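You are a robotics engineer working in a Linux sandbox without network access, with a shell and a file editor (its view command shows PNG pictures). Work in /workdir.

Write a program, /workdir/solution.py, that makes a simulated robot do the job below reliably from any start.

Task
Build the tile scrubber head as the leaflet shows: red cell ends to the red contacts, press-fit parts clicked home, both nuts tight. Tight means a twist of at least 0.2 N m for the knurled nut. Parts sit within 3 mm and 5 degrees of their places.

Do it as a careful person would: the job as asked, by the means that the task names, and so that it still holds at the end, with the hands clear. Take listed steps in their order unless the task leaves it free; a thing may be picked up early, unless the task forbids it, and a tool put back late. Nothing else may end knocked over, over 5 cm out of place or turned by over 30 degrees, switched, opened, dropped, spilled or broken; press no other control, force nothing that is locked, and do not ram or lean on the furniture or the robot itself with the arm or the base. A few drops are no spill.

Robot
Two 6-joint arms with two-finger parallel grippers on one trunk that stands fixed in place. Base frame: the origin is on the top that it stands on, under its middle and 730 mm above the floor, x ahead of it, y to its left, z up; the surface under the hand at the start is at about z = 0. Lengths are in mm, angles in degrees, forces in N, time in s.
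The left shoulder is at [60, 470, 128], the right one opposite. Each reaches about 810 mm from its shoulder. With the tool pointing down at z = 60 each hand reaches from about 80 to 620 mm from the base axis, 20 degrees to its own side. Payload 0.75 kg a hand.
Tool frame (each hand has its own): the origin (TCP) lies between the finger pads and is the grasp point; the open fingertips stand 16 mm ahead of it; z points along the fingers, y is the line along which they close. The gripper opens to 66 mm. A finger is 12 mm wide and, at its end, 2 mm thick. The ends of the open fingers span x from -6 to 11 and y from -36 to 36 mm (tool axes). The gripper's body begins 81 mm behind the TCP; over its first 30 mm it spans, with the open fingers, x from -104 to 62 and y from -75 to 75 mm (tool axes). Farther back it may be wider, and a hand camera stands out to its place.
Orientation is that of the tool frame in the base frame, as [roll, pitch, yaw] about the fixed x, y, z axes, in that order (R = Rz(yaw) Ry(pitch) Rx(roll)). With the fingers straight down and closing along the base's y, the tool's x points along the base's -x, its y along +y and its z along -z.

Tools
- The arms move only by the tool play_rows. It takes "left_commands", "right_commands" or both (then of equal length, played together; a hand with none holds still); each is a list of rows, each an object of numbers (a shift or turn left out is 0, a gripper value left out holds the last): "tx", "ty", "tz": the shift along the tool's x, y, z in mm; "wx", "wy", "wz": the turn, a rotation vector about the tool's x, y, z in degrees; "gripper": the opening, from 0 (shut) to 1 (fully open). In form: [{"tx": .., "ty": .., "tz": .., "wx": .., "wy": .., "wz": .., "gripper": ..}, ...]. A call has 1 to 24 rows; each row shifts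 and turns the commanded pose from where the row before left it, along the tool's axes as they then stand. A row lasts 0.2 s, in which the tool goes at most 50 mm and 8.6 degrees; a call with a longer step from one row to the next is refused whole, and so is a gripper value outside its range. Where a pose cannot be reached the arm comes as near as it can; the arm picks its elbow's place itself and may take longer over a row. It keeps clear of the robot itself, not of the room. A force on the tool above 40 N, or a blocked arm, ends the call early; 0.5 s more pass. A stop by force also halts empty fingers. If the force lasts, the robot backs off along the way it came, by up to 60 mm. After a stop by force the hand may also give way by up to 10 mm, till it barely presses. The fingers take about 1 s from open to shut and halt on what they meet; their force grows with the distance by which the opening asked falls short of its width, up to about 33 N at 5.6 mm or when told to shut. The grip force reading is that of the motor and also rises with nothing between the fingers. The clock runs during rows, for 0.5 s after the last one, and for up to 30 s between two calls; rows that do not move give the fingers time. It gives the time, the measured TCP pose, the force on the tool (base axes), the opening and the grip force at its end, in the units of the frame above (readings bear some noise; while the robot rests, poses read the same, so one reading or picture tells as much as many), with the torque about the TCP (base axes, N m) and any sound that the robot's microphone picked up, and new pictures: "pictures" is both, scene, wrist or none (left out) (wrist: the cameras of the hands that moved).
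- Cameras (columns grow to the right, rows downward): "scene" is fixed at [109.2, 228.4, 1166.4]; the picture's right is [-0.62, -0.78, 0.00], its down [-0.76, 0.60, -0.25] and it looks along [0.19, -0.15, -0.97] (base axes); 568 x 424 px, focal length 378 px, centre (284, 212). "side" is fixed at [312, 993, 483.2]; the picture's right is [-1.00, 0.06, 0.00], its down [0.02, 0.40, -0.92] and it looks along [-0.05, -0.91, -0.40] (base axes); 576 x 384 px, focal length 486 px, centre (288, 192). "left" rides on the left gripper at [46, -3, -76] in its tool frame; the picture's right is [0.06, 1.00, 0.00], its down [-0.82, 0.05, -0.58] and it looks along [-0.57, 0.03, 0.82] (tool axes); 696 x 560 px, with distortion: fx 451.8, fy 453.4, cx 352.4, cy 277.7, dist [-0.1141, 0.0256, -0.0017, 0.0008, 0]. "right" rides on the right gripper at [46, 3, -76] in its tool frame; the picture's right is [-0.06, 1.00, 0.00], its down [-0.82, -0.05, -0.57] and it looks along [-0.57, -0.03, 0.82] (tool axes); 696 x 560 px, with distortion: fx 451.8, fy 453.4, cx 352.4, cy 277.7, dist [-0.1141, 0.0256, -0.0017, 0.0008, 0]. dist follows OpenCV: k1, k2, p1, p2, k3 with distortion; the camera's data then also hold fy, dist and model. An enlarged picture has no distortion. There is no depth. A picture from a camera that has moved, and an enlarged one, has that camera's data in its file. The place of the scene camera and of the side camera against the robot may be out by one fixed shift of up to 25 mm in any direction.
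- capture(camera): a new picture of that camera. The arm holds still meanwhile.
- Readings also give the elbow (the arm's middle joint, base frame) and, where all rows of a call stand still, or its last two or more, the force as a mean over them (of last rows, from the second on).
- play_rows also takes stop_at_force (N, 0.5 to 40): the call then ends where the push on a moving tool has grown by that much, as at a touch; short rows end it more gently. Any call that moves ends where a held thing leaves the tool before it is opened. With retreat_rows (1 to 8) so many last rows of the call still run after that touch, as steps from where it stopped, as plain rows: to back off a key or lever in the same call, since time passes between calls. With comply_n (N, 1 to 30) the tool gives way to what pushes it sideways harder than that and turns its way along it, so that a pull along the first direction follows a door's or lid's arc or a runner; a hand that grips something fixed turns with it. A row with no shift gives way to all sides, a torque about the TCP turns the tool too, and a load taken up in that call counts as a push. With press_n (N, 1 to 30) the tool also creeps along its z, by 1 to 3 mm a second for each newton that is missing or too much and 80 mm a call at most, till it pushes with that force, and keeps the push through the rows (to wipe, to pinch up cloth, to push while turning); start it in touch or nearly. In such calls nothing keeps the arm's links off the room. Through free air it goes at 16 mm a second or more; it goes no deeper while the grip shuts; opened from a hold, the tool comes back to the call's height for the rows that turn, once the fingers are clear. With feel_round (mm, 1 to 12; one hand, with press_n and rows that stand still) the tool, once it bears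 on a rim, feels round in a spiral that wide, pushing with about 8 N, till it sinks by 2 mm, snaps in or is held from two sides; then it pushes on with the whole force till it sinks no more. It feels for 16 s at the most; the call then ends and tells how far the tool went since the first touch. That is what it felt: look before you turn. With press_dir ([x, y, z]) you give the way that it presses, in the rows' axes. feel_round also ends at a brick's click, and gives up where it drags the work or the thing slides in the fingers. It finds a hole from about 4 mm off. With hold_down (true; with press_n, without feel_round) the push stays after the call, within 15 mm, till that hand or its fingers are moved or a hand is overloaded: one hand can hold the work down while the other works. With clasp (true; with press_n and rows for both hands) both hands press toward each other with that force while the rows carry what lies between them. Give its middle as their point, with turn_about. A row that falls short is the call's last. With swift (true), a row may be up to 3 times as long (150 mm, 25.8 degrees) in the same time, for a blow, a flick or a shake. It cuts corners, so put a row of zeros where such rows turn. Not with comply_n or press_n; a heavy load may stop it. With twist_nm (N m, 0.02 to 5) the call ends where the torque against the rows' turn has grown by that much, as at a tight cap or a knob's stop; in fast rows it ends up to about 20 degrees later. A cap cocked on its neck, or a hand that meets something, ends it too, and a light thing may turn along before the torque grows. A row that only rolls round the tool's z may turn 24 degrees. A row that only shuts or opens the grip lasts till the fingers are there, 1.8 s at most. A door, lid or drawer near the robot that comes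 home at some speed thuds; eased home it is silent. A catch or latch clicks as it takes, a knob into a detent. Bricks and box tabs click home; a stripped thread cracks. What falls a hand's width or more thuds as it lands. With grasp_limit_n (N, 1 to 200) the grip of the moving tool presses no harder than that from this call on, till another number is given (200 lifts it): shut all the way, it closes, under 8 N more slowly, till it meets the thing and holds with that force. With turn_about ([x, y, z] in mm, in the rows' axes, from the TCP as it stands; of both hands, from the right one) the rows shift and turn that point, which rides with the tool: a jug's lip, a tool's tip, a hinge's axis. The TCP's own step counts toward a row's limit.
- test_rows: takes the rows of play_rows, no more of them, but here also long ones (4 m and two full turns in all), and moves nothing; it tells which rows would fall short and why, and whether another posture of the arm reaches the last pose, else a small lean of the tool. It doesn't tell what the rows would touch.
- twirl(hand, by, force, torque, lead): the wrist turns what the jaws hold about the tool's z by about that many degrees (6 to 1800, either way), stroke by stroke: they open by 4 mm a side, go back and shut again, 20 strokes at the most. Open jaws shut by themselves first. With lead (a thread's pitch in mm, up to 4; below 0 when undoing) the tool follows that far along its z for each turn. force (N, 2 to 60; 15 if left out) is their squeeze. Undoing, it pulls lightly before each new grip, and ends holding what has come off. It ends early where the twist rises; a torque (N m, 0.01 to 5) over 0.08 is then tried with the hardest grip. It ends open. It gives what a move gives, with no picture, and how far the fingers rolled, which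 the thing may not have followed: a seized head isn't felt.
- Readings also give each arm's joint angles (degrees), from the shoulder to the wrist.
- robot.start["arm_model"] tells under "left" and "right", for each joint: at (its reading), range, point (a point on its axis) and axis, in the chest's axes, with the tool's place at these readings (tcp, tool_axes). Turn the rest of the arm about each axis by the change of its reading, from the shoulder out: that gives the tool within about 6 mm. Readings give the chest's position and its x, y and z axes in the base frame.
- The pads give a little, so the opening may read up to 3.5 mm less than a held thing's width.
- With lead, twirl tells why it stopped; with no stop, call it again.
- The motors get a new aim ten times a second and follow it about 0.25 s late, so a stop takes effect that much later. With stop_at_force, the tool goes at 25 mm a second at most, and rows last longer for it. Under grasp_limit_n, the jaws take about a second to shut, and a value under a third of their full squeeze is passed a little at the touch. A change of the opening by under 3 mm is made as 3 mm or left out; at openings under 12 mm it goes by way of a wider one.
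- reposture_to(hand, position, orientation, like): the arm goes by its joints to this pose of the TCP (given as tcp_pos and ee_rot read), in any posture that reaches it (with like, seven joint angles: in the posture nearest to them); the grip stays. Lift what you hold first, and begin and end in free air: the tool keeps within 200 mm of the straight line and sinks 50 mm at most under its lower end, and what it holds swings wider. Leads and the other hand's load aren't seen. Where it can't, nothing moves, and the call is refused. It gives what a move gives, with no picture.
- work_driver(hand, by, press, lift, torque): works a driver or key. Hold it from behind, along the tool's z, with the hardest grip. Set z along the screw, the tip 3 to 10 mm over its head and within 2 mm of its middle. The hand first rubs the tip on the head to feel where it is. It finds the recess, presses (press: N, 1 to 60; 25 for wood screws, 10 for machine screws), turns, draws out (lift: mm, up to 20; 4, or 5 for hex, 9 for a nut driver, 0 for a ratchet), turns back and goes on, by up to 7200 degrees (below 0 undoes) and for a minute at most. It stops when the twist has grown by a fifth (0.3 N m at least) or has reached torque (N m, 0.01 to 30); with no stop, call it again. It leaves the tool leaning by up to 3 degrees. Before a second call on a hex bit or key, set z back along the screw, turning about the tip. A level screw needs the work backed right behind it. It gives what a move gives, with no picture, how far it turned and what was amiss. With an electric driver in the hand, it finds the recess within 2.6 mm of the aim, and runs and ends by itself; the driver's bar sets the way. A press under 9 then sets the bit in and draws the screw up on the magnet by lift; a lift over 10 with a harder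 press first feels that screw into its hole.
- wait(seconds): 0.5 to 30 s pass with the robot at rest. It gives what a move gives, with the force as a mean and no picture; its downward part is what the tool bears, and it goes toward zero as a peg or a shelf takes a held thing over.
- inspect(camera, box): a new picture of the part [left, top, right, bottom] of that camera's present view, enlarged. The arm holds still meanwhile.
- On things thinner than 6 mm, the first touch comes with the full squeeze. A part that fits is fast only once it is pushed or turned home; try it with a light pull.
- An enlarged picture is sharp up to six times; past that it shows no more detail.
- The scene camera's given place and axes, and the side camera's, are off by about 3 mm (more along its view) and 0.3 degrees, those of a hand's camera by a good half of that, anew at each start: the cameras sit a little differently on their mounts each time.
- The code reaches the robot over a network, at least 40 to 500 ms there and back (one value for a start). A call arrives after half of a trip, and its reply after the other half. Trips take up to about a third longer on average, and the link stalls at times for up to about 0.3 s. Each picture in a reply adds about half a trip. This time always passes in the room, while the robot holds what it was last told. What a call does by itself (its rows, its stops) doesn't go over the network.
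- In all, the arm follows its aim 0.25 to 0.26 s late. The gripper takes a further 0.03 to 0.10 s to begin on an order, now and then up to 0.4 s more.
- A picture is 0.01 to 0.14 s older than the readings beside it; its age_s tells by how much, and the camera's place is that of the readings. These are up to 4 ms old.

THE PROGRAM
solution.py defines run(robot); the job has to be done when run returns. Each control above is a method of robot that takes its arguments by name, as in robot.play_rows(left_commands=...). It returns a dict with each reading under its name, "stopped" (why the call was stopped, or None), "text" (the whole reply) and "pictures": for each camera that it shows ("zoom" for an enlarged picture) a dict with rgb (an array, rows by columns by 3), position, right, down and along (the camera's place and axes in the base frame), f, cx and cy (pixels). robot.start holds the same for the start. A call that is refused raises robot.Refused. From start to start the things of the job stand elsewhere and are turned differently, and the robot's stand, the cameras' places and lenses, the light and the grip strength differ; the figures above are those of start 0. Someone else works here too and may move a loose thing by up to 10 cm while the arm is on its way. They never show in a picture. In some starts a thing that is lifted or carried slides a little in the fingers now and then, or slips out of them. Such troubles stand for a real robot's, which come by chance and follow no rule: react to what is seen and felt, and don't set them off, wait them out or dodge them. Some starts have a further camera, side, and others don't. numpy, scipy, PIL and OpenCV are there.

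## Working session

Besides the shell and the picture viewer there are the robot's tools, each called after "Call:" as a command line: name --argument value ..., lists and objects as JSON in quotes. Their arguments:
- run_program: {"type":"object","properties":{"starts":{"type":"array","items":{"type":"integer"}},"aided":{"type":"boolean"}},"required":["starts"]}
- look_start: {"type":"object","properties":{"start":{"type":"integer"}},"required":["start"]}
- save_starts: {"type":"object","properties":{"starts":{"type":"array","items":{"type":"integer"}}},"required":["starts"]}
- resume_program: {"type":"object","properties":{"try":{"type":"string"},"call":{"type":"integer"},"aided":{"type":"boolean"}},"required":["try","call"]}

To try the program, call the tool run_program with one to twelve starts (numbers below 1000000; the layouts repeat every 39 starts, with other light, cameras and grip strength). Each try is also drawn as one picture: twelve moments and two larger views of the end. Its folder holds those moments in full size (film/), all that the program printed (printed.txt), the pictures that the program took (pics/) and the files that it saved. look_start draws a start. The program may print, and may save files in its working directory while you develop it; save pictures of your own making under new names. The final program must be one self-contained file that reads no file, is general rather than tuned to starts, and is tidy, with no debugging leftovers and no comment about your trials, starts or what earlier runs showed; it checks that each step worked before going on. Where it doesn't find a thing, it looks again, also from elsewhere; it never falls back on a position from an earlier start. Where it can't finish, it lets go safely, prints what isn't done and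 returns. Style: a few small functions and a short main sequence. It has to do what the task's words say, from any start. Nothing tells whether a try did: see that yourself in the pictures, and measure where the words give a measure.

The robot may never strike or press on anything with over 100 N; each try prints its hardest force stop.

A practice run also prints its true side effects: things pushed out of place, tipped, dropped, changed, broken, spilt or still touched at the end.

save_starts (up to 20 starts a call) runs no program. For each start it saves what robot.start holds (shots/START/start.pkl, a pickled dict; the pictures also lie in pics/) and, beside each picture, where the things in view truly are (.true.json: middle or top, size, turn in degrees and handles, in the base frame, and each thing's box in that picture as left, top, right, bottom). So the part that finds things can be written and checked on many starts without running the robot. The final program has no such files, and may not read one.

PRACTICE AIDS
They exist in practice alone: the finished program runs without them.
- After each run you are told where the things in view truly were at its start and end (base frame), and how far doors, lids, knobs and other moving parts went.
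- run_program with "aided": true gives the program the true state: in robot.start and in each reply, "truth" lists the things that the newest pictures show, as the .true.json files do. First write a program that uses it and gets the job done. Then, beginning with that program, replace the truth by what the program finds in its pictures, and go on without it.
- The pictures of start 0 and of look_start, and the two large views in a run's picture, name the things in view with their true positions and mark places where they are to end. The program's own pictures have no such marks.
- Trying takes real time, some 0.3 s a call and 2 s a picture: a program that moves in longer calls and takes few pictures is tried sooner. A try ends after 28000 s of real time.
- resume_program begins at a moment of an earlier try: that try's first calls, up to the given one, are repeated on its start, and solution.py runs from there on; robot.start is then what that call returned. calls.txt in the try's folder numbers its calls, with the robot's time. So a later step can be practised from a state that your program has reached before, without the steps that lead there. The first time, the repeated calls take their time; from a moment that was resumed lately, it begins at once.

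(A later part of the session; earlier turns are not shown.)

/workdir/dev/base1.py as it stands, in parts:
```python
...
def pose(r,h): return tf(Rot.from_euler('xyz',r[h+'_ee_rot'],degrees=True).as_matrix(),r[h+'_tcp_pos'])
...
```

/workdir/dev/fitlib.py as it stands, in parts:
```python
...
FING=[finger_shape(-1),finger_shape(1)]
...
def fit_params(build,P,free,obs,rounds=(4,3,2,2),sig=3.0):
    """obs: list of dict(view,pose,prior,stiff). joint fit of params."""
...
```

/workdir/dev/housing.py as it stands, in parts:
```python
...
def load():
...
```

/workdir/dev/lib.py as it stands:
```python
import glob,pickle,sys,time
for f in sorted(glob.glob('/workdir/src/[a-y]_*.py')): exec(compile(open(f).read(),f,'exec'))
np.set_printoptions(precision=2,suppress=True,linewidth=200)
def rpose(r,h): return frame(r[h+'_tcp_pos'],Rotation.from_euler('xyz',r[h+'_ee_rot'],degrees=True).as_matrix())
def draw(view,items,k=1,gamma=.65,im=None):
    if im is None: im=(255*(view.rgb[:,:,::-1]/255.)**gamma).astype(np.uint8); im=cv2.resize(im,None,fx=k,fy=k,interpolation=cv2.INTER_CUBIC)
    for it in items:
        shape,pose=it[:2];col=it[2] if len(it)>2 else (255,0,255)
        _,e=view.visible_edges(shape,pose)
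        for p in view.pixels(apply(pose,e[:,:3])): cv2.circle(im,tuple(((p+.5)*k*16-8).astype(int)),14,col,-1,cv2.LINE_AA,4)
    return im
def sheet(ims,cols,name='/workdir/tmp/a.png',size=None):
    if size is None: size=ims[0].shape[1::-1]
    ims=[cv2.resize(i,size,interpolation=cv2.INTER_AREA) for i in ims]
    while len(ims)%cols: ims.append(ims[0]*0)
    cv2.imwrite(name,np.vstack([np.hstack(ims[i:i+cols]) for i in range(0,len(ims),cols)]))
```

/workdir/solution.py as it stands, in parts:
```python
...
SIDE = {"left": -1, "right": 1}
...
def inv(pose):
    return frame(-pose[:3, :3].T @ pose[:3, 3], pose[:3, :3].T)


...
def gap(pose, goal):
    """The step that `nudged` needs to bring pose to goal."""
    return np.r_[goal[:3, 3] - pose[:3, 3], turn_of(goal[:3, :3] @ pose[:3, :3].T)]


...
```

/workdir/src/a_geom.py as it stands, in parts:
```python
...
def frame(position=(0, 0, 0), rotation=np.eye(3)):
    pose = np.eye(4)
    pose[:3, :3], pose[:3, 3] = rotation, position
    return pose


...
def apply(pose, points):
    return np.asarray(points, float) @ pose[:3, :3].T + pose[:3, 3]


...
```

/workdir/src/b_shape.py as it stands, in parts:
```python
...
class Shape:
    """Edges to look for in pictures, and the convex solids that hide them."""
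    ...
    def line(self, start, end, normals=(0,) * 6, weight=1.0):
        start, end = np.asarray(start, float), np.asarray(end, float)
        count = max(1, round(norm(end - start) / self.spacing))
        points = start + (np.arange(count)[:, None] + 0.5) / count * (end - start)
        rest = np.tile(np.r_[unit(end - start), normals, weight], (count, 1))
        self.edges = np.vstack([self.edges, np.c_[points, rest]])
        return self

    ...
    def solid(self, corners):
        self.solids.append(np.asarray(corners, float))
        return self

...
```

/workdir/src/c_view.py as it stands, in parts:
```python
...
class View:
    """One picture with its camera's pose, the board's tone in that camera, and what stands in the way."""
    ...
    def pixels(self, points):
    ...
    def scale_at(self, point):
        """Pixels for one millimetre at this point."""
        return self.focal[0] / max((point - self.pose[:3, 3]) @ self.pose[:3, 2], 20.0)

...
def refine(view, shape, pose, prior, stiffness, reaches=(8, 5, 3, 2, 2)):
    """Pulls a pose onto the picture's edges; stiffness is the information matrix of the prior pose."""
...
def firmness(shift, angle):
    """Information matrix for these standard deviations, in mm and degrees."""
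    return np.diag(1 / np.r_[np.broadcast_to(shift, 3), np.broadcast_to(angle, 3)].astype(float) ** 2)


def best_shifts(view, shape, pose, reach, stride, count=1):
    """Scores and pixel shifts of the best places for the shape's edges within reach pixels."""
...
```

```bash
cd /workdir; sed -n '/^import pickle/,/def run/p' runs/007_start0/solution.py; python3 - <<'E'
exec(open('/workdir/dev/lib.py').read())
L=pickle.load(open(f'/workdir/runs/007_start9/log.pkl','rb'))
for e in L[:34]:
    print(e['tag'],e['h'][0],'q',e['q'],'d',e['aim']-e['q'],'dq',e['q']-e['q0'],e['r']['time'])
print(L[5]['r']['text'])
E
```

```text
import pickle
LOG=[]
class Arm:
    def __init__(s,robot,hand):
        s.robot,s.hand=robot,hand;s.take(robot.start);s.aim=s.q.copy();s.slack=np.array([.25,1.1,.5,.3,.5,.4]);s.dir=np.zeros(6)
    def take(s,r):
        h=s.hand;s.r=r;s.pose=frame(r[h+'_tcp_pos'],Rotation.from_euler('xyz',r[h+'_ee_rot'],degrees=True).as_matrix());s.q=inverse(h,s.pose)
    def play(s,aims,tag,grip=None,**k):
        rows=[];A=forward(s.hand,s.aim)[0]
        for a in aims:
            B=forward(s.hand,a)[0];n=int(max(norm(gap(A,B)[:3])/48,norm(gap(A,B)[3:])/8.3))+1;g=gap(A,B);P=A
            for i in range(n):
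                Q=nudged(A,g*(i+1)/n);d=inv(P)@Q;rows.append(dict(zip(('tx','ty','tz','wx','wy','wz'),map(float,np.r_[d[:3,3],turn_of(d)]))));P=Q
            A=B
        if grip is not None: rows[0]['gripper']=grip
        q0,a0=s.q,s.aim;s.aim=aims[-1].copy()
        while rows:
            s.take(s.robot.play_rows(**{s.hand+'_commands':rows[:24]},**k));rows=rows[24:]
            if s.r['stopped'] or 'out of reach' in s.r['text']: print(tag,s.r['stopped'],'reach' in s.r['text']);s.aim=s.q.copy();break
        LOG.append(dict(tag=tag,h=s.hand,q0=q0,a0=a0,q=s.q,aim=s.aim,r={k:v for k,v in s.r.items() if k!='pictures'}))
    def follow(s,path,tag,share=.8,still=0,**k):
        lag=s.aim-s.q;q=s.q;aims=[]
        for i,p in enumerate(path):
            d=np.where(np.abs(p-q)>.015,np.sign(p-q),0)
            new=np.where(d!=0,d*np.maximum(d*lag,share*s.slack),lag)
            if np.abs(new-lag).max()>.1: aims.append(q+new)
            lag=new;q=p;aims.append(q+lag)
        s.play(aims+[aims[-1]]*still,tag,**k);LOG[-1]['goal']=path[-1]
    def go(s,T,tag,step=30,**k):
        g=gap(s.pose,T);n=int(1.5*max(norm(g[:3])/step,norm(g[3:])/8))+1;t=(np.arange(n)+1)/n;t=t*t*(3-2*t)
        s.follow([inverse(s.hand,nudged(s.pose,g*x)) for x in t],tag,**k)
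def mk(h,p,tilt=0,spin=0,az=0):
    d=np.array(p)-shoulder(h);return frame(p,rz(math.degrees(math.atan2(d[1],d[0]))+az)@ry(180-tilt)@rz(spin))
def run(robot):
park l q [ 77.7   -6.01  91.6   -0.21  94.49 175.48] d [0. 0. 0. 0. 0. 0.] dq [ 16.97 -27.51  40.91  -0.12 -14.07 114.79] 5.1
park r q [ 73.96 -11.83 100.61  -0.08  91.01 175.16] d [0. 0. 0. 0. 0. 0.] dq [ 23.4  -21.42  25.15  -0.01  -4.65 124.7 ] 10.3
via l q [70.52  5.64 87.86  0.41 85.61 -0.31] d [-0.08  1.59 -0.88 -0.17  0.26 -0.01] dq [  -7.18   11.65   -3.74    0.61   -8.89 -175.79] 19.5
far l q [77.69 31.6  79.18  0.08 39.72 -0.5 ] d [ 0.18  1.09 -0.45 -0.32 -0.62  0.18] dq [  7.17  25.96  -8.68  -0.33 -45.89  -0.19] 22.7
settle l q [77.66 31.28 79.99 -0.13 38.93 -0.11] d [-0.19 -1.06  0.02 -0.19 -0.05  0.43] dq [-0.03 -0.32  0.81 -0.21 -0.79  0.39] 23.9
settle l q [77.64 31.02 80.05 -0.02 39.73  0.22] d [-0.15 -1.   -0.84  0.26  0.18  0.2 ] dq [-0.03 -0.25  0.06  0.11  0.79  0.33] 25.1
settle l q [77.82 31.02 79.43  0.22 39.45 -0.07] d [ 0.06  0.95 -0.66  0.04 -0.34 -0.25] dq [ 0.18 -0.   -0.62  0.25 -0.28 -0.3 ] 26.3
settle l q [77.67 31.   79.97 -0.36 39.83  0.52] d [-0.2   1.04  0.04  0.12  0.07 -0.2 ] dq [-0.14 -0.03  0.54 -0.59  0.38  0.59] 27.4
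rest l q [77.67 31.   80.01 -0.44 39.89  0.49] d [-0.2   1.04 -0.    0.2   0.02 -0.17] dq [-0.    0.    0.04 -0.08  0.06 -0.03] 28.6
far l q [78.19 32.3  74.37  0.29 45.73 -0.21] d [ 0.16  1.64 -1.25 -0.05  0.61 -0.11] dq [ 0.52  1.3  -5.64  0.73  5.84 -0.7 ] 30.3
settle l q [78.13 32.98 73.28 -0.14 46.33  0.3 ] d [-0.18  1.57 -1.02 -0.1   0.21  0.02] dq [-0.06  0.68 -1.09 -0.43  0.61  0.51] 31.5
settle l q [78.34 33.02 73.76 -0.01 45.71  0.22] d [ 0.01 -0.99  0.15  0.25 -0.18 -0.54] dq [ 0.21  0.04  0.48  0.13 -0.62 -0.08] 32.6
settle l q [78.14 32.9  73.89  0.15 46.02 -0.52] d [-0.19 -0.98 -0.77  0.1   0.32 -0.02] dq [-0.2  -0.12  0.12  0.17  0.3  -0.73] 33.8
settle l q [78.14 32.92 73.24 -0.23 45.94  0.28] d [-0.18 -0.99 -0.49 -0.01 -0.41  0.04] dq [-0.    0.02 -0.64 -0.38 -0.07  0.8 ] 35.1
rest l q [78.14 32.84 73.24 -0.3  45.82  0.42] d [-0.19 -0.91 -0.49  0.06 -0.28 -0.1 ] dq [ 0.01 -0.08  0.   -0.07 -0.12  0.14] 36.3
far l q [78.   33.48 72.12  0.01 46.11  0.17] d [-0.28  1.54 -0.83  0.23  0.23 -0.49] dq [-0.15  0.64 -1.12  0.31  0.28 -0.25] 37.7
settle l q [77.93 34.33 71.49  0.06 46.08  0.07] d [-0.29  1.34 -0.54  0.17 -0.55 -0.56] dq [-0.07  0.86 -0.63  0.05 -0.02 -0.1 ] 38.8
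settle l q [77.67 34.33 71.51  0.06 45.76 -0.86] d [-0.05 -1.07  0.66 -0.3  -0.37  0.3 ] dq [-0.25 -0.    0.03  0.   -0.32 -0.93] 40.0
settle l q [78.1  34.31 71.73 -0.48 46.26  0.42] d [ 0.02 -1.25  0.71  0.18  0.08 -0.1 ] dq [ 0.43 -0.02  0.22 -0.54  0.5   1.28] 41.2
settle l q [78.05 34.15 72.2  -0.24 45.64  0.3 ] d [-0.33 -1.27  0.28  0.48 -0.11 -0.62] dq [-0.05 -0.16  0.47  0.24 -0.62 -0.12] 42.4
rest l q [78.03 34.06 72.38 -0.23 45.46  0.28] d [-0.32 -1.17  0.1   0.47  0.08 -0.6 ] dq [-0.02 -0.1   0.18  0.01 -0.19 -0.02] 43.6
down l q [77.82 37.62 75.91  0.23 37.98 -0.25] d [-0.22  1.28  0.28  0.24 -0.33 -0.34] dq [-0.22  3.56  3.52  0.46 -7.48 -0.53] 46.2
settle l q [78.01 37.94 75.97 -0.49 38.19  0.4 ] d [ 0.11  1.35 -0.58  0.25  0.25 -0.08] dq [ 0.19  0.32  0.06 -0.72  0.22  0.65] 47.4
press l q [78.13 38.84 76.   -0.6  37.27  0.59] d [-0.01  1.31 -0.1   0.36 -0.19 -0.27] dq [ 0.12  0.9   0.03 -0.1  -0.93  0.19] 49.1
press l q [78.14 39.16 76.23 -0.61 36.41  0.62] d [-0.02  1.84  0.17  0.37 -0.69 -0.3 ] dq [ 0.01  0.33  0.23 -0.02 -0.86  0.03] 50.9
press l q [78.15 39.06 76.74 -0.82 35.21  0.8 ] d [-0.03  2.81  0.17  0.58 -0.86 -0.48] dq [ 0.01 -0.11  0.51 -0.2  -1.2   0.18] 52.7
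press l q [78.15 39.08 76.94 -0.75 34.39  0.66] d [-0.03  3.65  0.48  0.51 -1.4  -0.34] dq [ 0.    0.02  0.2   0.07 -0.82 -0.13] 54.5
unload l q [78.19 39.09 76.83 -0.87 34.58  0.88] d [-0.04 -0.02  0.11  0.12 -0.19 -0.22] dq [ 0.04  0.02 -0.11 -0.12  0.19  0.22] 55.5
up l q [78.   34.52 72.88 -0.21 45.    0.24] d [-0.29 -1.02 -1.12  0.45  0.71 -0.56] dq [-0.19 -4.57 -3.95  0.66 10.41 -0.65] 57.6
far l q [ 85.39  38.22  65.38 -25.39  60.82  61.87] d [ 0.01  1.48 -1.02  0.2   0.52 -0.07] dq [  7.39   3.69  -7.5  -25.18  15.83  61.63] 60.8
settle l q [ 85.34  38.93  64.45 -25.18  61.41  61.64] d [-0.33  1.35 -0.7   0.48  0.07 -0.48] dq [-0.05  0.72 -0.93  0.2   0.58 -0.23] 61.9
settle l q [ 85.11  39.    64.88 -24.61  60.88  61.08] d [-0.24 -1.07  0.28  0.15 -0.33 -0.09] dq [-0.23  0.07  0.44  0.57 -0.53 -0.56] 63.2
settle l q [ 85.35  38.97  64.81 -25.02  61.68  61.81] d [ 0.05 -1.23 -0.44 -0.17 -0.33 -0.01] dq [ 0.24 -0.03 -0.08 -0.4   0.8   0.72] 64.3
settle l q [ 85.27  38.64  64.81 -24.84  60.97  61.35] d [-0.27 -1.06 -0.49  0.13 -0.42 -0.2 ] dq [-0.08 -0.33  0.    0.18 -0.71 -0.45] 65.5
time: 25.1
left_tcp_pos: [185.0, -100.0, 71.7]
left_ee_rot: [-179.9, 29.2, 102.6]
left_contact_force: [-0.5, 0.8, -8.7]
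left_moment: [-0.35, -0.16, -0.08]
left_gripper_width: 0.0
left_finger_force: 25.8
left_joint angles: [77.6, 31.2, 0.0, 79.9, -0.1, 39.8, 0.3]
left_elbow: [104.0, 269.0, 354.0]
right_tcp_pos: [141.5, -185.0, 240.4]
right_ee_rot: [179.8, -0.3, 78.8]
right_contact_force: [2.0, 5.8, 0.7]
right_moment: [0.06, 0.06, 0.02]
right_gripper_width: 66.0
right_finger_force: 0.0
right_joint angles: [74.1, -12.1, 0.0, 100.9, -0.2, 90.9, 175.3]
right_elbow: [59.1, -474.0, 433.9]
left joints allow a turn about the tool's z of: [170.0, -170.0]
chest position: [-0.1, -0.2, 127.9]
chest axes: [[1.0, 0.0, 0.0], [0.0, 1.0, 0.0], [0.0, 0.0, 1.0]]
```

```bash
cd /workdir; python3 - <<'E'
exec(open('/workdir/dev/lib.py').read())
L=pickle.load(open(f'/workdir/runs/008_start9/log.pkl','rb')) if glob.glob('/workdir/runs/008_start9/log.pkl') else pickle.load(open(f'/workdir/runs/009_start9/log.pkl','rb'))
for e in L:
    if e['tag'].startswith('stair'): continue
    print('%-8s'%e['tag'],*[(e['aim'][h]-e['q'][h]) for h in SIDE])
E
cat start0/pics/000_left.json; python3 -c "
import pickle
r=pickle.load(open('/workdir/shots/0/start.pkl','rb'));print(r.keys());print(r['arm_model']['left']);print({k:(v if k!='rgb' else v.shape) for k,v in r['pictures']['left'].items()})"
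```

```text
still    [-0.04 -0.82  1.3   0.14 -1.33  0.  ] [-0.03 -0.52  0.72  0.21 -0.93 -0.  ]
go       [-0.02  0.37  0.65 -0.32 -1.27  0.3 ] [-0.1   0.05  0.13 -0.4  -0.8   0.16]
go       [-0.    0.6   0.26 -0.23 -0.85  0.22] [ 0.03  0.33  0.15 -0.47 -0.64  0.28]
go       [ 0.03  0.03  0.43 -0.08 -0.79  0.29] [ 0.11 -0.44  0.58 -0.43 -0.72  0.37]
go       [ 0.05 -0.16 -0.04  0.14 -0.63 -0.3 ] [ 0.12 -0.59  0.23 -0.31 -0.76  0.43]
canon3   [ 0.11  0.61  0.47  0.   -1.16  0.3 ] [ 0.35 -0.    0.72 -0.64 -0.89  0.39]
canon3   [ 0.15  0.75  0.25 -0.41 -0.96  0.41] [ 0.1   0.08  0.6  -0.14 -0.81  0.03]
canon3   [ 0.18  0.69  0.24 -0.12 -0.81  0.11] [ 0.2   0.07  0.64 -0.4  -0.9   0.08]
canon3   [ 0.08  0.74  0.22  0.23 -0.93 -0.04] [ 0.22  0.14  0.7  -0.57 -1.05  0.47]
canon3   [ 0.14  0.42  0.68 -0.02 -1.17  0.04] [ 0.4   0.22  0.35 -0.65 -0.73  0.49]
canon8   [ 0.26  0.39  0.32 -0.16 -1.16  0.36] [ 0.25  0.33  0.24 -0.59 -0.56  0.43]
canon8   [ 0.21  0.29  0.65 -0.11 -1.36  0.14] [ 0.31 -0.16  0.89 -0.67 -1.26  0.31]
canon8   [ 0.15  0.33  0.83 -0.12 -1.18  0.07] [ 0.32  0.13  0.68 -0.71 -1.12  0.5 ]
canon8   [ 0.25  0.58  0.5  -0.32 -1.03  0.28] [ 0.17  0.    0.93 -0.4  -1.26  0.23]
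canon8   [ 0.16  0.51  0.54 -0.1  -1.3   0.28] [ 0.35 -0.04  0.99 -0.7  -1.23  0.67]
rest     [ 0.13  0.5   0.45 -0.03 -1.23  0.29] [ 0.33 -0.07  0.93 -0.71 -1.24  0.65]
dither   [ 0.09 -0.89  0.22 -0.17 -1.03  0.21] [ 0.02 -1.04  0.26 -0.19 -0.98 -0.12]
dither   [-0.   -0.9   0.41  0.18 -1.08 -0.03] [ 0.11 -1.39  0.3  -0.44 -0.8   0.48]
dither   [ 0.04 -0.8  -0.16 -0.1  -0.64  0.08] [ 0.13 -1.1   0.31 -0.4  -0.78  0.08]
dither   [ 0.17 -0.73 -0.15 -0.34 -0.78  0.35] [-0.07 -1.04  0.69 -0.22 -1.16  0.05]
dither   [ 0.01 -0.75  0.29 -0.15 -1.28  0.39] [ 0.13 -1.13  0.31 -0.43 -1.07  0.35]
dither1  [ 0.12 -0.75  0.19  0.05 -0.99  0.11] [ 0.01 -1.4   0.48 -0.3  -1.07  0.16]
dither1  [ 0.14 -1.11 -0.04 -0.21 -1.05  0.37] [ 0.09 -1.7   0.48 -0.33 -1.11  0.04]
dither1  [ 0.1  -0.39 -0.36 -0.25 -0.61  0.24] [ 0.16 -1.57  0.72 -0.35 -1.15  0.08]
dither1  [ 0.11 -0.85 -0.02  0.   -0.89  0.23] [ 0.11 -1.24  0.6  -0.63 -1.17  0.55]
dither1  [ 0.06 -1.08  0.74 -0.13 -1.25  0.01] [ 0.01 -1.38  0.44 -0.21 -0.98 -0.15]
j2       [ 0.05  0.12  0.66  0.01 -1.08 -0.08] [ 0.03 -0.17  0.47 -0.22 -1.01 -0.13]
j2       [ 0.09  0.35  0.39 -0.16 -0.88  0.05] [ 0.08 -0.21  0.58 -0.46 -1.2   0.02]
j2       [ 0.07  0.44  0.37 -0.02 -1.03  0.  ] [ 0.08  0.    0.56 -0.44 -1.05  0.01]
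j2       [ 0.06  0.6   0.07  0.16 -0.67 -0.03] [ 0.03 -0.16  0.46 -0.16 -1.09 -0.09]
j2       [ 0.06  0.6   0.16  0.15 -0.6  -0.03] [ 0.03  0.03  0.61 -0.16 -1.18 -0.08]
{"position": [283.9, 127.0, 315.9], "right": [-0.0583, 0.9982, 0.0086], "down": [0.8208, 0.043, 0.5696], "along": [0.5683, 0.0403, -0.8219], "f": 451.8, "cx": 352.4, "cy": 277.7, "fy": 453.4, "dist": [-0.1141, 0.0256, -0.0017, 0.0008, 0], "model": "radial", "age_s": 0.029}dict_keys(['stopped', 'text', 'time', 'left_tcp_pos', 'left_ee_rot', 'left_contact_force', 'left_moment', 'left_gripper_width', 'left_finger_force', 'left_joint angles', 'left_elbow', 'right_tcp_pos', 'right_ee_rot', 'right_contact_force', 'right_moment', 'right_gripper_width', 'right_finger_force', 'right_joint angles', 'right_elbow', 'chest position', 'chest axes', 'pictures', 'arm_model'])
{'at': [51.55, 15.52, 0.0, 67.13, 0.03, 98.01, 51.42], 'range': [[-175.0, 175.0], [-104.0, 70.0], [0.0, 0.0], [2.0, 178.0], [-175.0, 175.0], [-105.0, 126.0], [-175.0, 175.0]], 'point': [[60.0, 470.0, -48.0], [60.0, 470.0, 0.0], [60.0, 470.0, 0.0], [145.6, 362.2, 273.2], [268.9, 206.9, 298.8], [330.6, 129.2, 311.6], [329.8, 130.1, 206.8]], 'axis': [[0.0, 0.0, -1.0], [0.7831, 0.6219, 0.0], [0.0, 0.0, 0.0], [0.7831, 0.6219, 0.0], [-0.6168, 0.7767, -0.1279], [0.7832, 0.6218, -0.0005], [0.0075, -0.0086, 0.9999]], 'slides': [False, False, False, False, False, False, False], 'tcp': [329.2, 130.9, 111.8], 'tool_axes': [[-1.0, 0.0015, 0.0068], [0.0015, 1.0, 0.0086], [-0.0067, 0.0086, -0.9999]]}
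{'position': array([283.9, 127. , 315.9]), 'right': array([-0.0583,  0.9982,  0.0086]), 'down': array([0.8208, 0.043 , 0.5696]), 'along': array([ 0.5683,  0.0403, -0.8219]), 'f': 451.8, 'cx': 352.4, 'cy': 277.7, 'fy': 453.4, 'dist': array([-0.1141,  0.0256, -0.0017,  0.0008,  0.    ]), 'model': 'radial', 'age_s': 0.029, 'rgb': (560, 696, 3)}
```

```bash
cd /workdir; cat > tmp/fing.py <<'E'
exec(open('/workdir/dev/fitlib.py').read())
ims=[]
for s in (3,9):
    L=pickle.load(open(f'/workdir/runs/006_start{s}/log.pkl','rb'))
    for i,(tag,cmd,r,dt) in enumerate(L):
        if isinstance(r,dict) and r.get('pictures'):
            print(s,i,tag,list(r['pictures']),r.get('left_gripper_width'),r.get('right_gripper_width'))
E
python3 tmp/fing.py | awk '{printf "%s; ", $0}'
```

```text
3 0 start ['scene', 'right', 'left', 'side'] 65.9 65.9; 3 3 scene ['scene'] None None; 3 4 zoom ['zoom'] None None; 3 5 zoom ['zoom'] None None; 3 6 zoom ['zoom'] None None; 3 7 zoom ['zoom'] None None; 3 8 zoom ['zoom'] None None; 3 9 zoom ['zoom'] None None; 3 10 zoom ['zoom'] None None; 3 11 zoom ['zoom'] None None; 3 13 left ['left'] 65.9 65.9; 3 14 left ['left'] 49.9 65.9; 3 15 left ['left'] 33.0 65.9; 3 16 left ['left'] 17.0 65.9; 3 17 left ['left'] 0.0 65.9; 3 19 sidezoom ['zoom'] None None; 3 21 sidezoom ['zoom'] None None; 3 23 sidezoom ['zoom'] None None; 3 26 sidezoom ['zoom'] None None; 3 28 sidezoom ['zoom'] None None; 3 33 hand ['right'] None None; 3 35 hand ['right'] None None; 3 37 hand ['right'] None None; 3 40 hand ['right'] None None; 3 42 hand ['right'] None None; 9 0 start ['scene', 'right', 'left', 'side'] 66.0 66.0; 9 3 scene ['scene'] None None; 9 4 zoom ['zoom'] None None; 9 5 zoom ['zoom'] None None; 9 6 zoom ['zoom'] None None; 9 7 zoom ['zoom'] None None; 9 8 zoom ['zoom']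 None None; 9 9 zoom ['zoom'] None None; 9 10 zoom ['zoom'] None None; 9 11 zoom ['zoom'] None None; 9 14 left ['left'] 66.0 66.0; 9 15 zoomfuse ['zoom'] None None; 9 16 left ['left'] 66.0 66.0; 9 17 zoomfuse ['zoom'] None None; 9 20 left ['left'] 66.0 66.0; 9 21 zoomcontrol module ['zoom'] None None; 9 22 left ['left'] 66.0 66.0; 9 23 zoomcontrol module ['zoom'] None None; 9 25 left ['left'] 66.0 66.0; 9 26 left ['left'] 50.0 66.0; 9 27 left ['left'] 33.0 66.0; 9 28 left ['left'] 17.0 66.0; 9 29 left ['left'] 0.0 66.0; 9 31 sidezoom ['zoom'] None None; 9 33 sidezoom ['zoom'] None None; 9 35 sidezoom ['zoom'] None None; 9 38 sidezoom ['zoom'] None None; 9 40 sidezoom ['zoom'] None None; 
```

```bash
cd /workdir; cat > tmp/fing.py <<'E'
exec(open('/workdir/dev/fitlib.py').read())
ims=[]
for s,idx in ((3,(13,15,16)),(9,(25,27,28))):
    L=pickle.load(open(f'/workdir/runs/006_start{s}/log.pkl','rb'))
    for i in idx:
        r=L[i][2];v=View(r['pictures']['left']);T=rpose(r,'left');w=r['left_gripper_width']
        im=draw(v,[],1,.5)
        for f,sg in zip(FING,(-1,1)):
            for so in f.solids:
                px=v.pixels(apply(T@frame([0,sg*w/2,0]),so));cv2.polylines(im,[cv2.convexHull(px.astype(np.int32))],True,(255,0,255),1)
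        ims.append(im)
sheet(ims,3)
E
python3 tmp/fing.py
```

```text
(no output)
```

View /workdir/tmp/a.png

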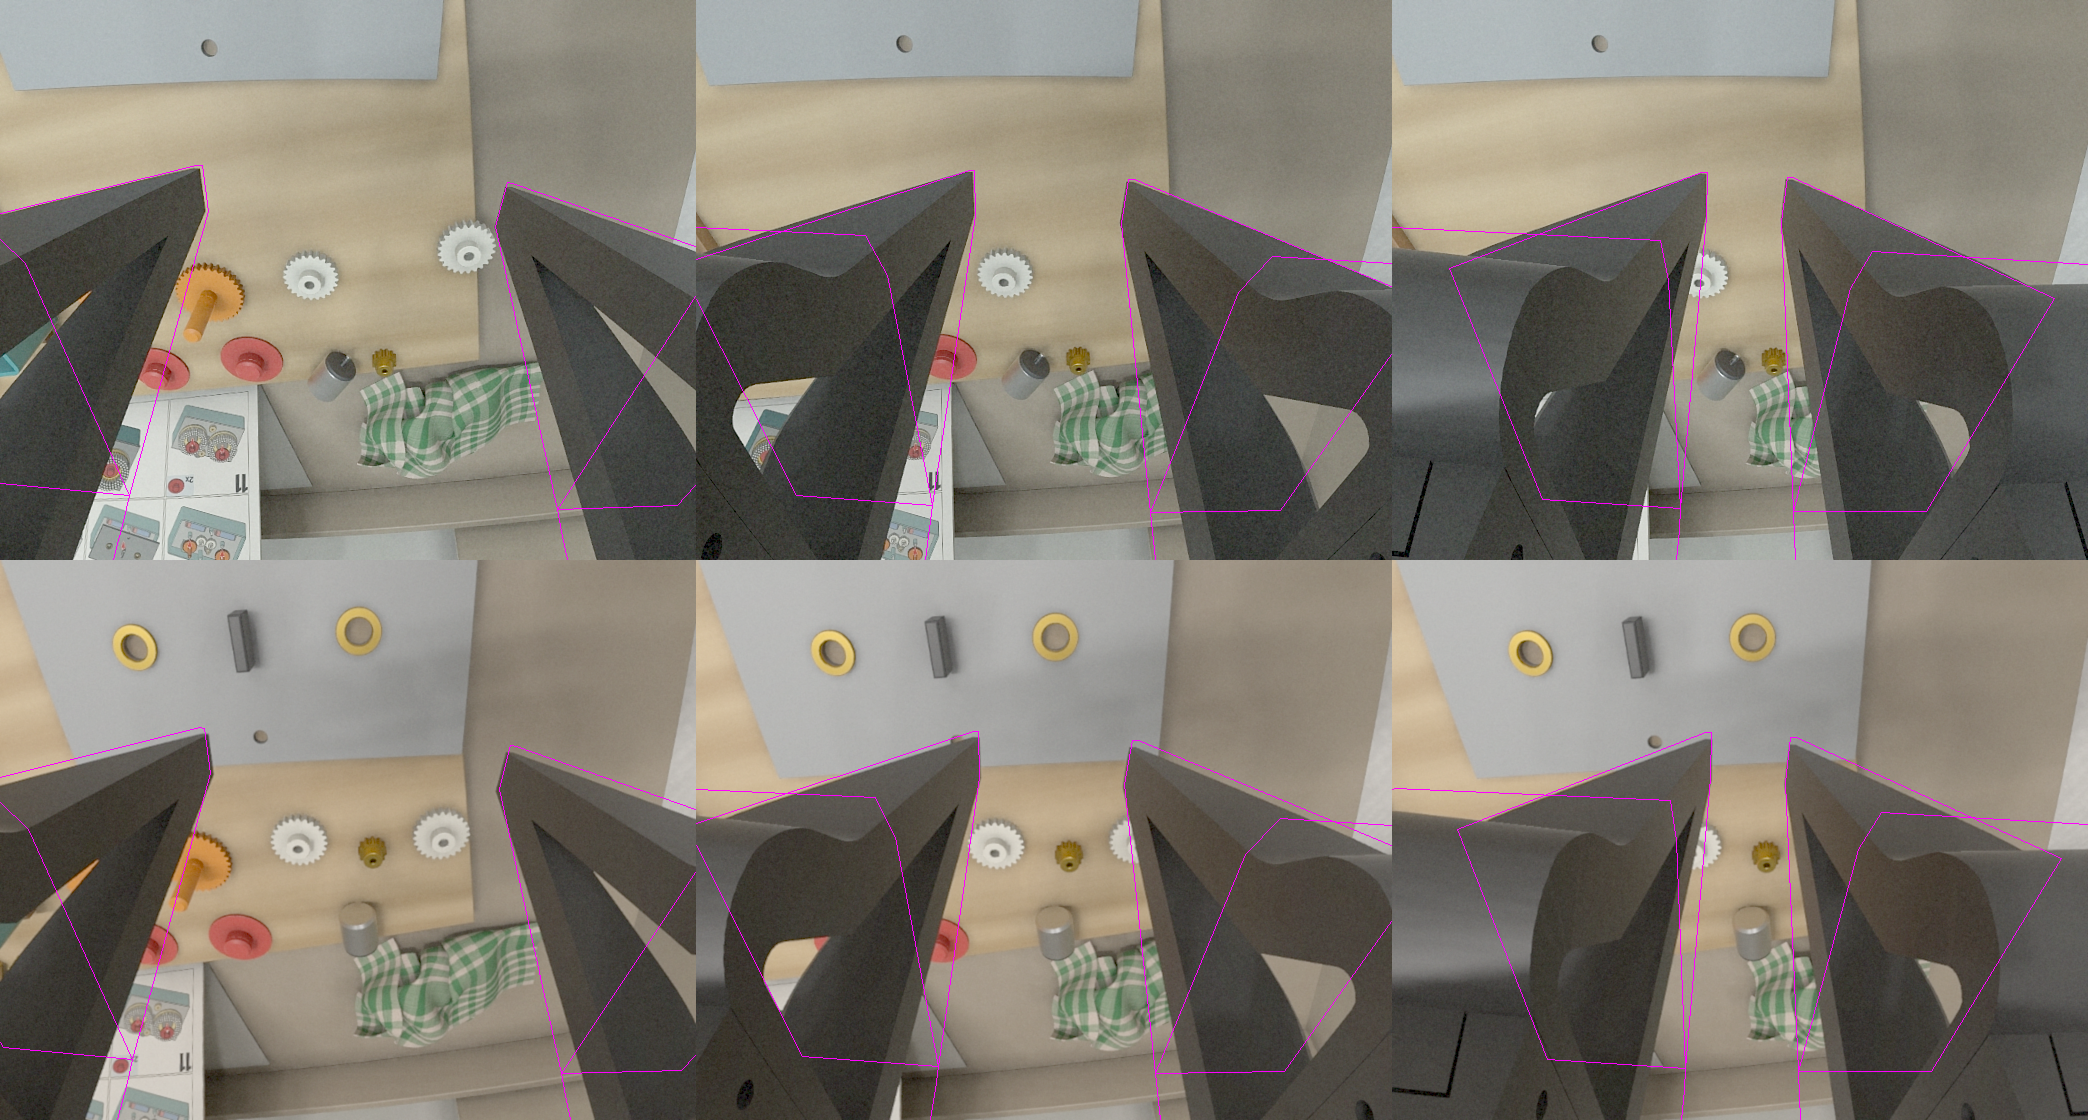

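```bash
cd /workdir; cat > tmp/fing2.py <<'E'
exec(open('/workdir/dev/fitlib.py').read())
def build(P,w=66):
    sh=Shape(1.0)
    for k in (-1,1):
        a,b=np.array([P['x0'],k*(w/2+P['t']),P['z']]),np.array([P['x1'],k*w/2,P['z']])
        sh.line([a[0],b[1],a[2]],b,weight=2).line(b,[P['xi'],k*w/2,-20]).line(a,[P['xo'],k*(w/2+13.4),-20]).line(a,[P['xk'],k*(w/2+13.4),-20],weight=0.0)
        sh.solid([[x,k*(w/2+2+y),z] for x in (1,2) for y in (0,1) for z in (-100,-101)])
    return sh
P=dict(x0=-2.6,x1=8.2,z=15.2,t=1.2,xi=16.,xo=-14.,xk=16.)
obs=[]
for s in range(20):
    r=pickle.load(open(f'/workdir/shots/{s}/start.pkl','rb'))
    for h in SIDE:
        v=View(r['pictures'][h]);T=rpose(r,h);v.pose=inv(T)@v.pose
        f=refine(v,build(P),np.eye(4),np.eye(4),firmness(1.5,.15),(14,10,8,5,3))
        obs.append(dict(view=v,pose=f.pose,prior=np.eye(4),stiff=firmness(1.5,.15)))
for i in range(4): P=fit_params(build,P,['x0','x1','z','t','xi','xo'],obs,(3,2,2,2))
D=np.array([gap(np.eye(4),o['pose']) for o in obs]);print(D.mean(0),D.std(0),np.abs(D).max(0));print(np.array([o['score'] for o in obs]))
sheet([draw(o['view'],[(build(P),o['pose'])],1,.5) for o in obs[:6]],3)
E
python3 tmp/fing2.py
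```

```text
reach 3 score 0.381 max step 0.94
reach 2 score 0.397 max step 0.16
reach 2 score 0.396 max step 0.13
reach 2 score 0.397 max step 0.22
{'x0': -0.86, 'x1': 7.98, 'z': 15.86, 't': -0.15, 'xi': 16.64, 'xo': -13.68, 'xk': 16.0}
reach 3 score 0.402 max step 0.24
reach 2 score 0.399 max step 0.20
reach 2 score 0.392 max step 0.41
reach 2 score 0.394 max step 0.53
{'x0': 0.78, 'x1': 7.96, 'z': 15.87, 't': -1.62, 'xi': 16.61, 'xo': -13.63, 'xk': 16.0}
reach 3 score 0.386 max step 0.30
reach 2 score 0.382 max step 0.42
reach 2 score 0.372 max step 0.43
reach 2 score 0.370 max step 0.58
{'x0': 2.85, 'x1': 7.95, 'z': 15.88, 't': -3.42, 'xi': 16.61, 'xo': -13.59, 'xk': 16.0}
reach 3 score 0.358 max step 0.50
reach 2 score 0.356 max step 0.48
reach 2 score 0.342 max step 0.55
reach 2 score 0.331 max step 0.63
{'x0': 5.45, 'x1': 7.95, 'z': 15.92, 't': -5.63, 'xi': 16.62, 'xo': -13.56, 'xk': 16.0}
[ 0.    0.18 -0.02 -0.01 -0.    0.01] [0.96 1.15 1.7  0.1  0.03 0.1 ] [1.85 2.61 3.58 0.23 0.1  0.22]
[0.3  0.43 0.42 0.41 0.17 0.41 0.44 0.4  0.23 0.28 0.15 0.39 0.44 0.42 0.42 0.17 0.41 0.3  0.39 0.4  0.23 0.26 0.43 0.14 0.3  0.42 0.44 0.14 0.43 0.4  0.28 0.41 0.26 0.18 0.29 0.14 0.4  0.28 0.43
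 0.41]
```

View /workdir/tmp/a.png

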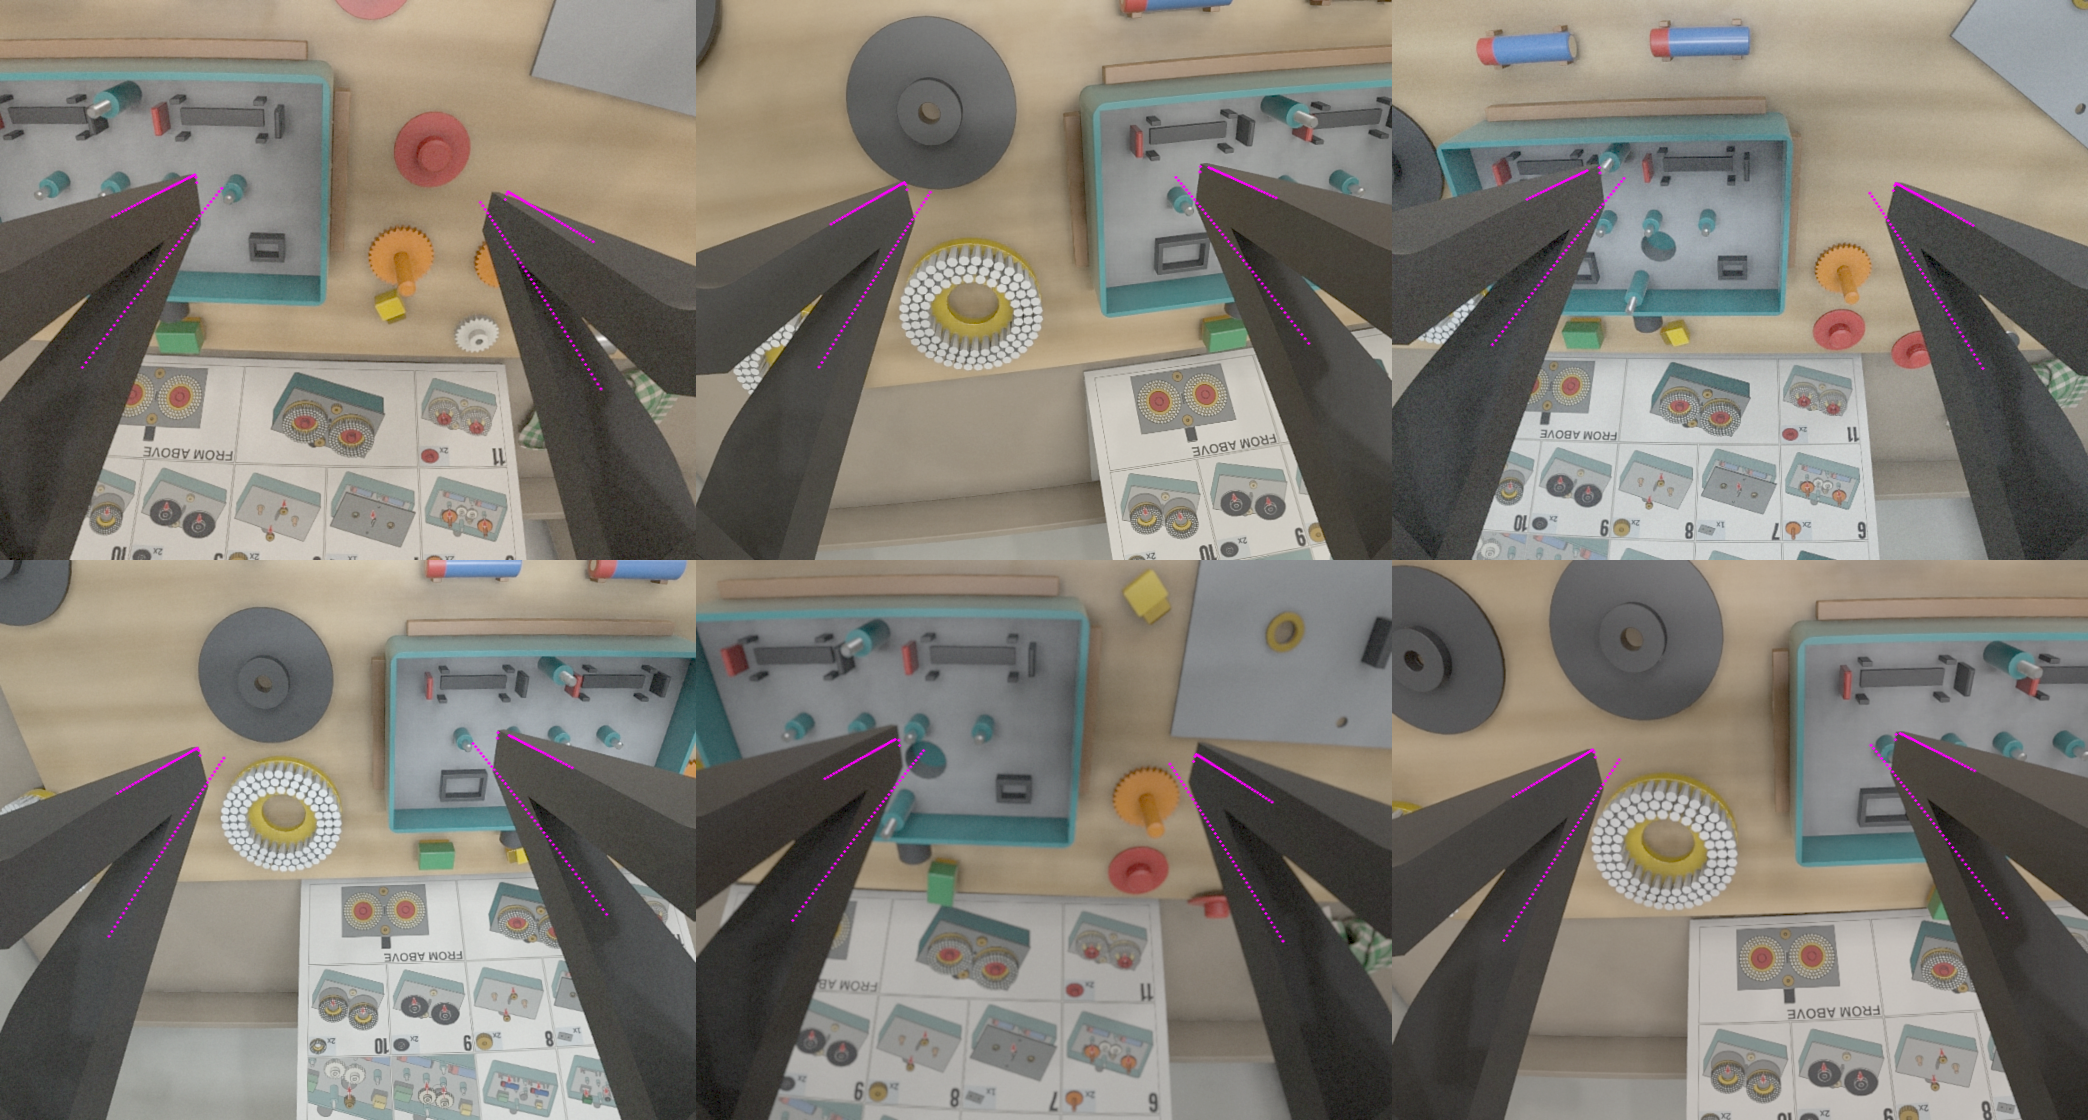

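```bash
cd /workdir; python3 - <<'E'
s=open('tmp/fing2.py').read()
a=s.index("        a,b=np");b=s.index("        sh.solid")
s=s[:a]+"""        a,b,c=[P['x0'],k*w/2,P['z']],[P['x1'],k*w/2,P['z']],[P['x1'],k*(w/2+P['t']),P['z']]
        sh.line(a,b,weight=2).line(a,[P['xo'],k*w/2,-20]).line(c,[P['xi'],k*(w/2+13.4),-20])
"""+s[b:]
s=s.replace("range(4): P","range(2): P")
open('tmp/fing2.py','w').write(s)
E
python3 tmp/fing2.py
```

```text
reach 3 score 0.453 max step 1.24
reach 2 score 0.462 max step 0.54
reach 2 score 0.471 max step 0.19
reach 2 score 0.473 max step 0.11
{'x0': -1.64, 'x1': 7.68, 'z': 15.32, 't': 1.88, 'xi': 15.82, 'xo': -14.31, 'xk': 16.0}
reach 3 score 0.475 max step 0.34
reach 2 score 0.479 max step 0.14
reach 2 score 0.485 max step 0.13
reach 2 score 0.485 max step 0.15
{'x0': -1.57, 'x1': 7.63, 'z': 15.39, 't': 1.85, 'xi': 15.79, 'xo': -13.62, 'xk': 16.0}
[-0.    0.18  0.04  0.   -0.   -0.01] [1.06 1.28 1.51 0.06 0.08 0.12] [2.03 2.83 4.14 0.15 0.19 0.28]
[0.51 0.63 0.23 0.62 0.22 0.63 0.59 0.64 0.52 0.6  0.17 0.63 0.65 0.23 0.59 0.3  0.56 0.56 0.63 0.53 0.52 0.36 0.6  0.22 0.54 0.64 0.58 0.19 0.61 0.61 0.18 0.63 0.31 0.24 0.5  0.2  0.61 0.62 0.62
 0.62]
```

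View /workdir/tmp/a.png

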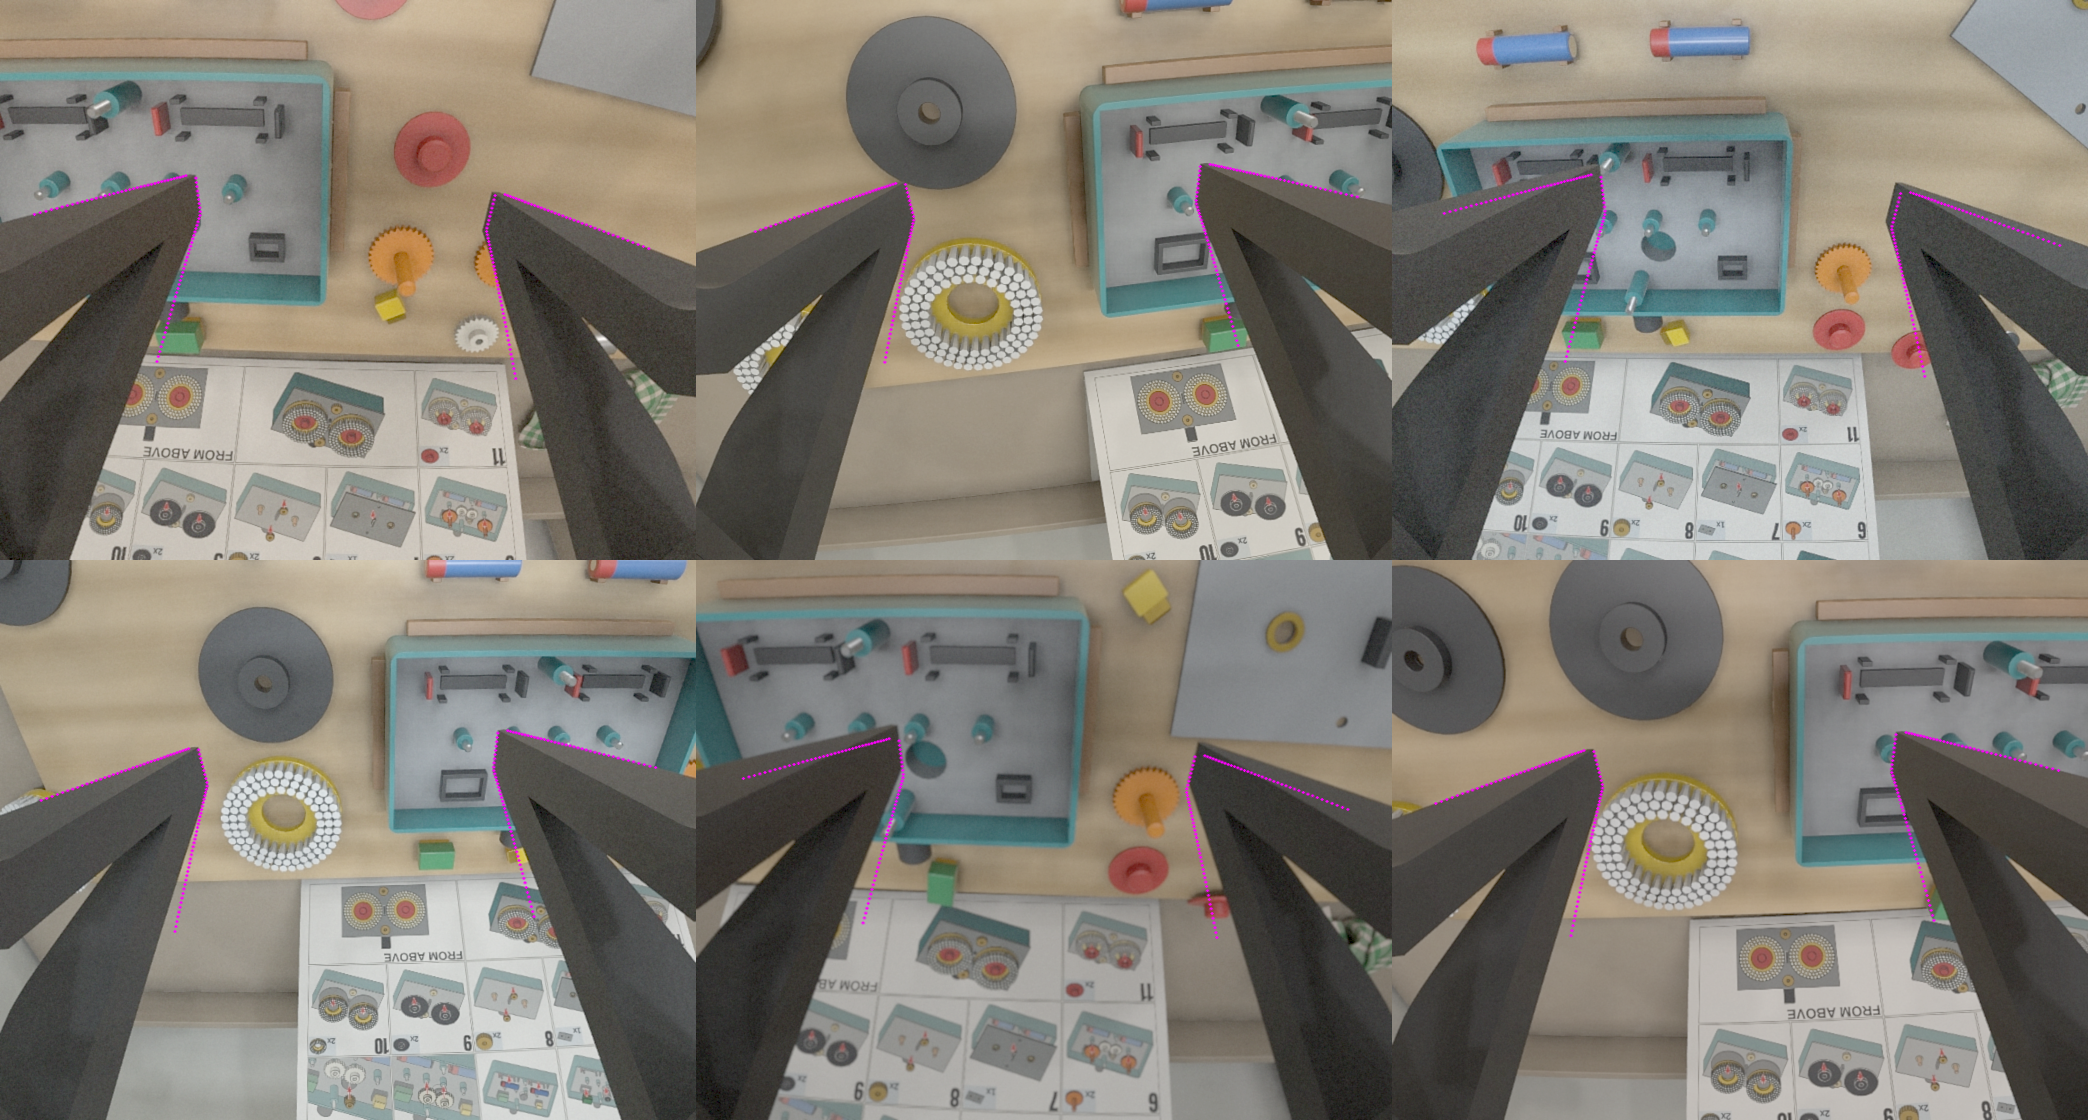

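```bash
cd /workdir; python3 - <<'E'
s=open('tmp/fing2.py').read()
s=s.replace("P=dict(x0=-2.6,x1=8.2,z=15.2,t=1.2,xi=16.,xo=-14.,xk=16.)","P=dict(x0=-1.6,x1=7.7,z=15.4,t=1.8,xi=15.8,xo=-6.)")
s=s.replace("f=refine(v,build(P),np.eye(4),np.eye(4),firmness(1.5,.15),(14,10,8,5,3))","""c=best_shifts(v,build(P),np.eye(4),24,2)[0][1];p=frame(v.pose[:3,:2]@c/v.scale_at(np.array([0,0,10.])))
        f=refine(v,build(P),p,np.eye(4),firmness(1.5,.15),(8,6,5,3))""")
open('tmp/fing2.py','w').write(s)
E
python3 tmp/fing2.py
```

```text
reach 3 score 0.590 max step 0.84
reach 2 score 0.696 max step 0.62
reach 2 score 0.808 max step 0.34
reach 2 score 0.811 max step 0.03
{'x0': -1.65, 'x1': 8.51, 'z': 15.54, 't': 0.36, 'xi': 16.33, 'xo': -7.68}
reach 3 score 0.815 max step 0.07
reach 2 score 0.817 max step 0.09
reach 2 score 0.816 max step 0.06
reach 2 score 0.817 max step 0.04
{'x0': -1.66, 'x1': 8.54, 'z': 15.6, 't': 0.21, 'xi': 16.33, 'xo': -7.71}
[ 0.    0.13 -0.03 -0.01  0.    0.01] [1.7  1.61 1.52 0.12 0.07 0.08] [3.78 4.34 4.3  0.24 0.18 0.2 ]
[0.85 0.86 0.81 0.86 0.85 0.86 0.84 0.82 0.61 0.86 0.86 0.84 0.88 0.84 0.82 0.84 0.84 0.45 0.84 0.64 0.59 0.87 0.87 0.83 0.86 0.88 0.84 0.83 0.83 0.88 0.84 0.88 0.87 0.87 0.82 0.85 0.85 0.62 0.85
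 0.87]
```

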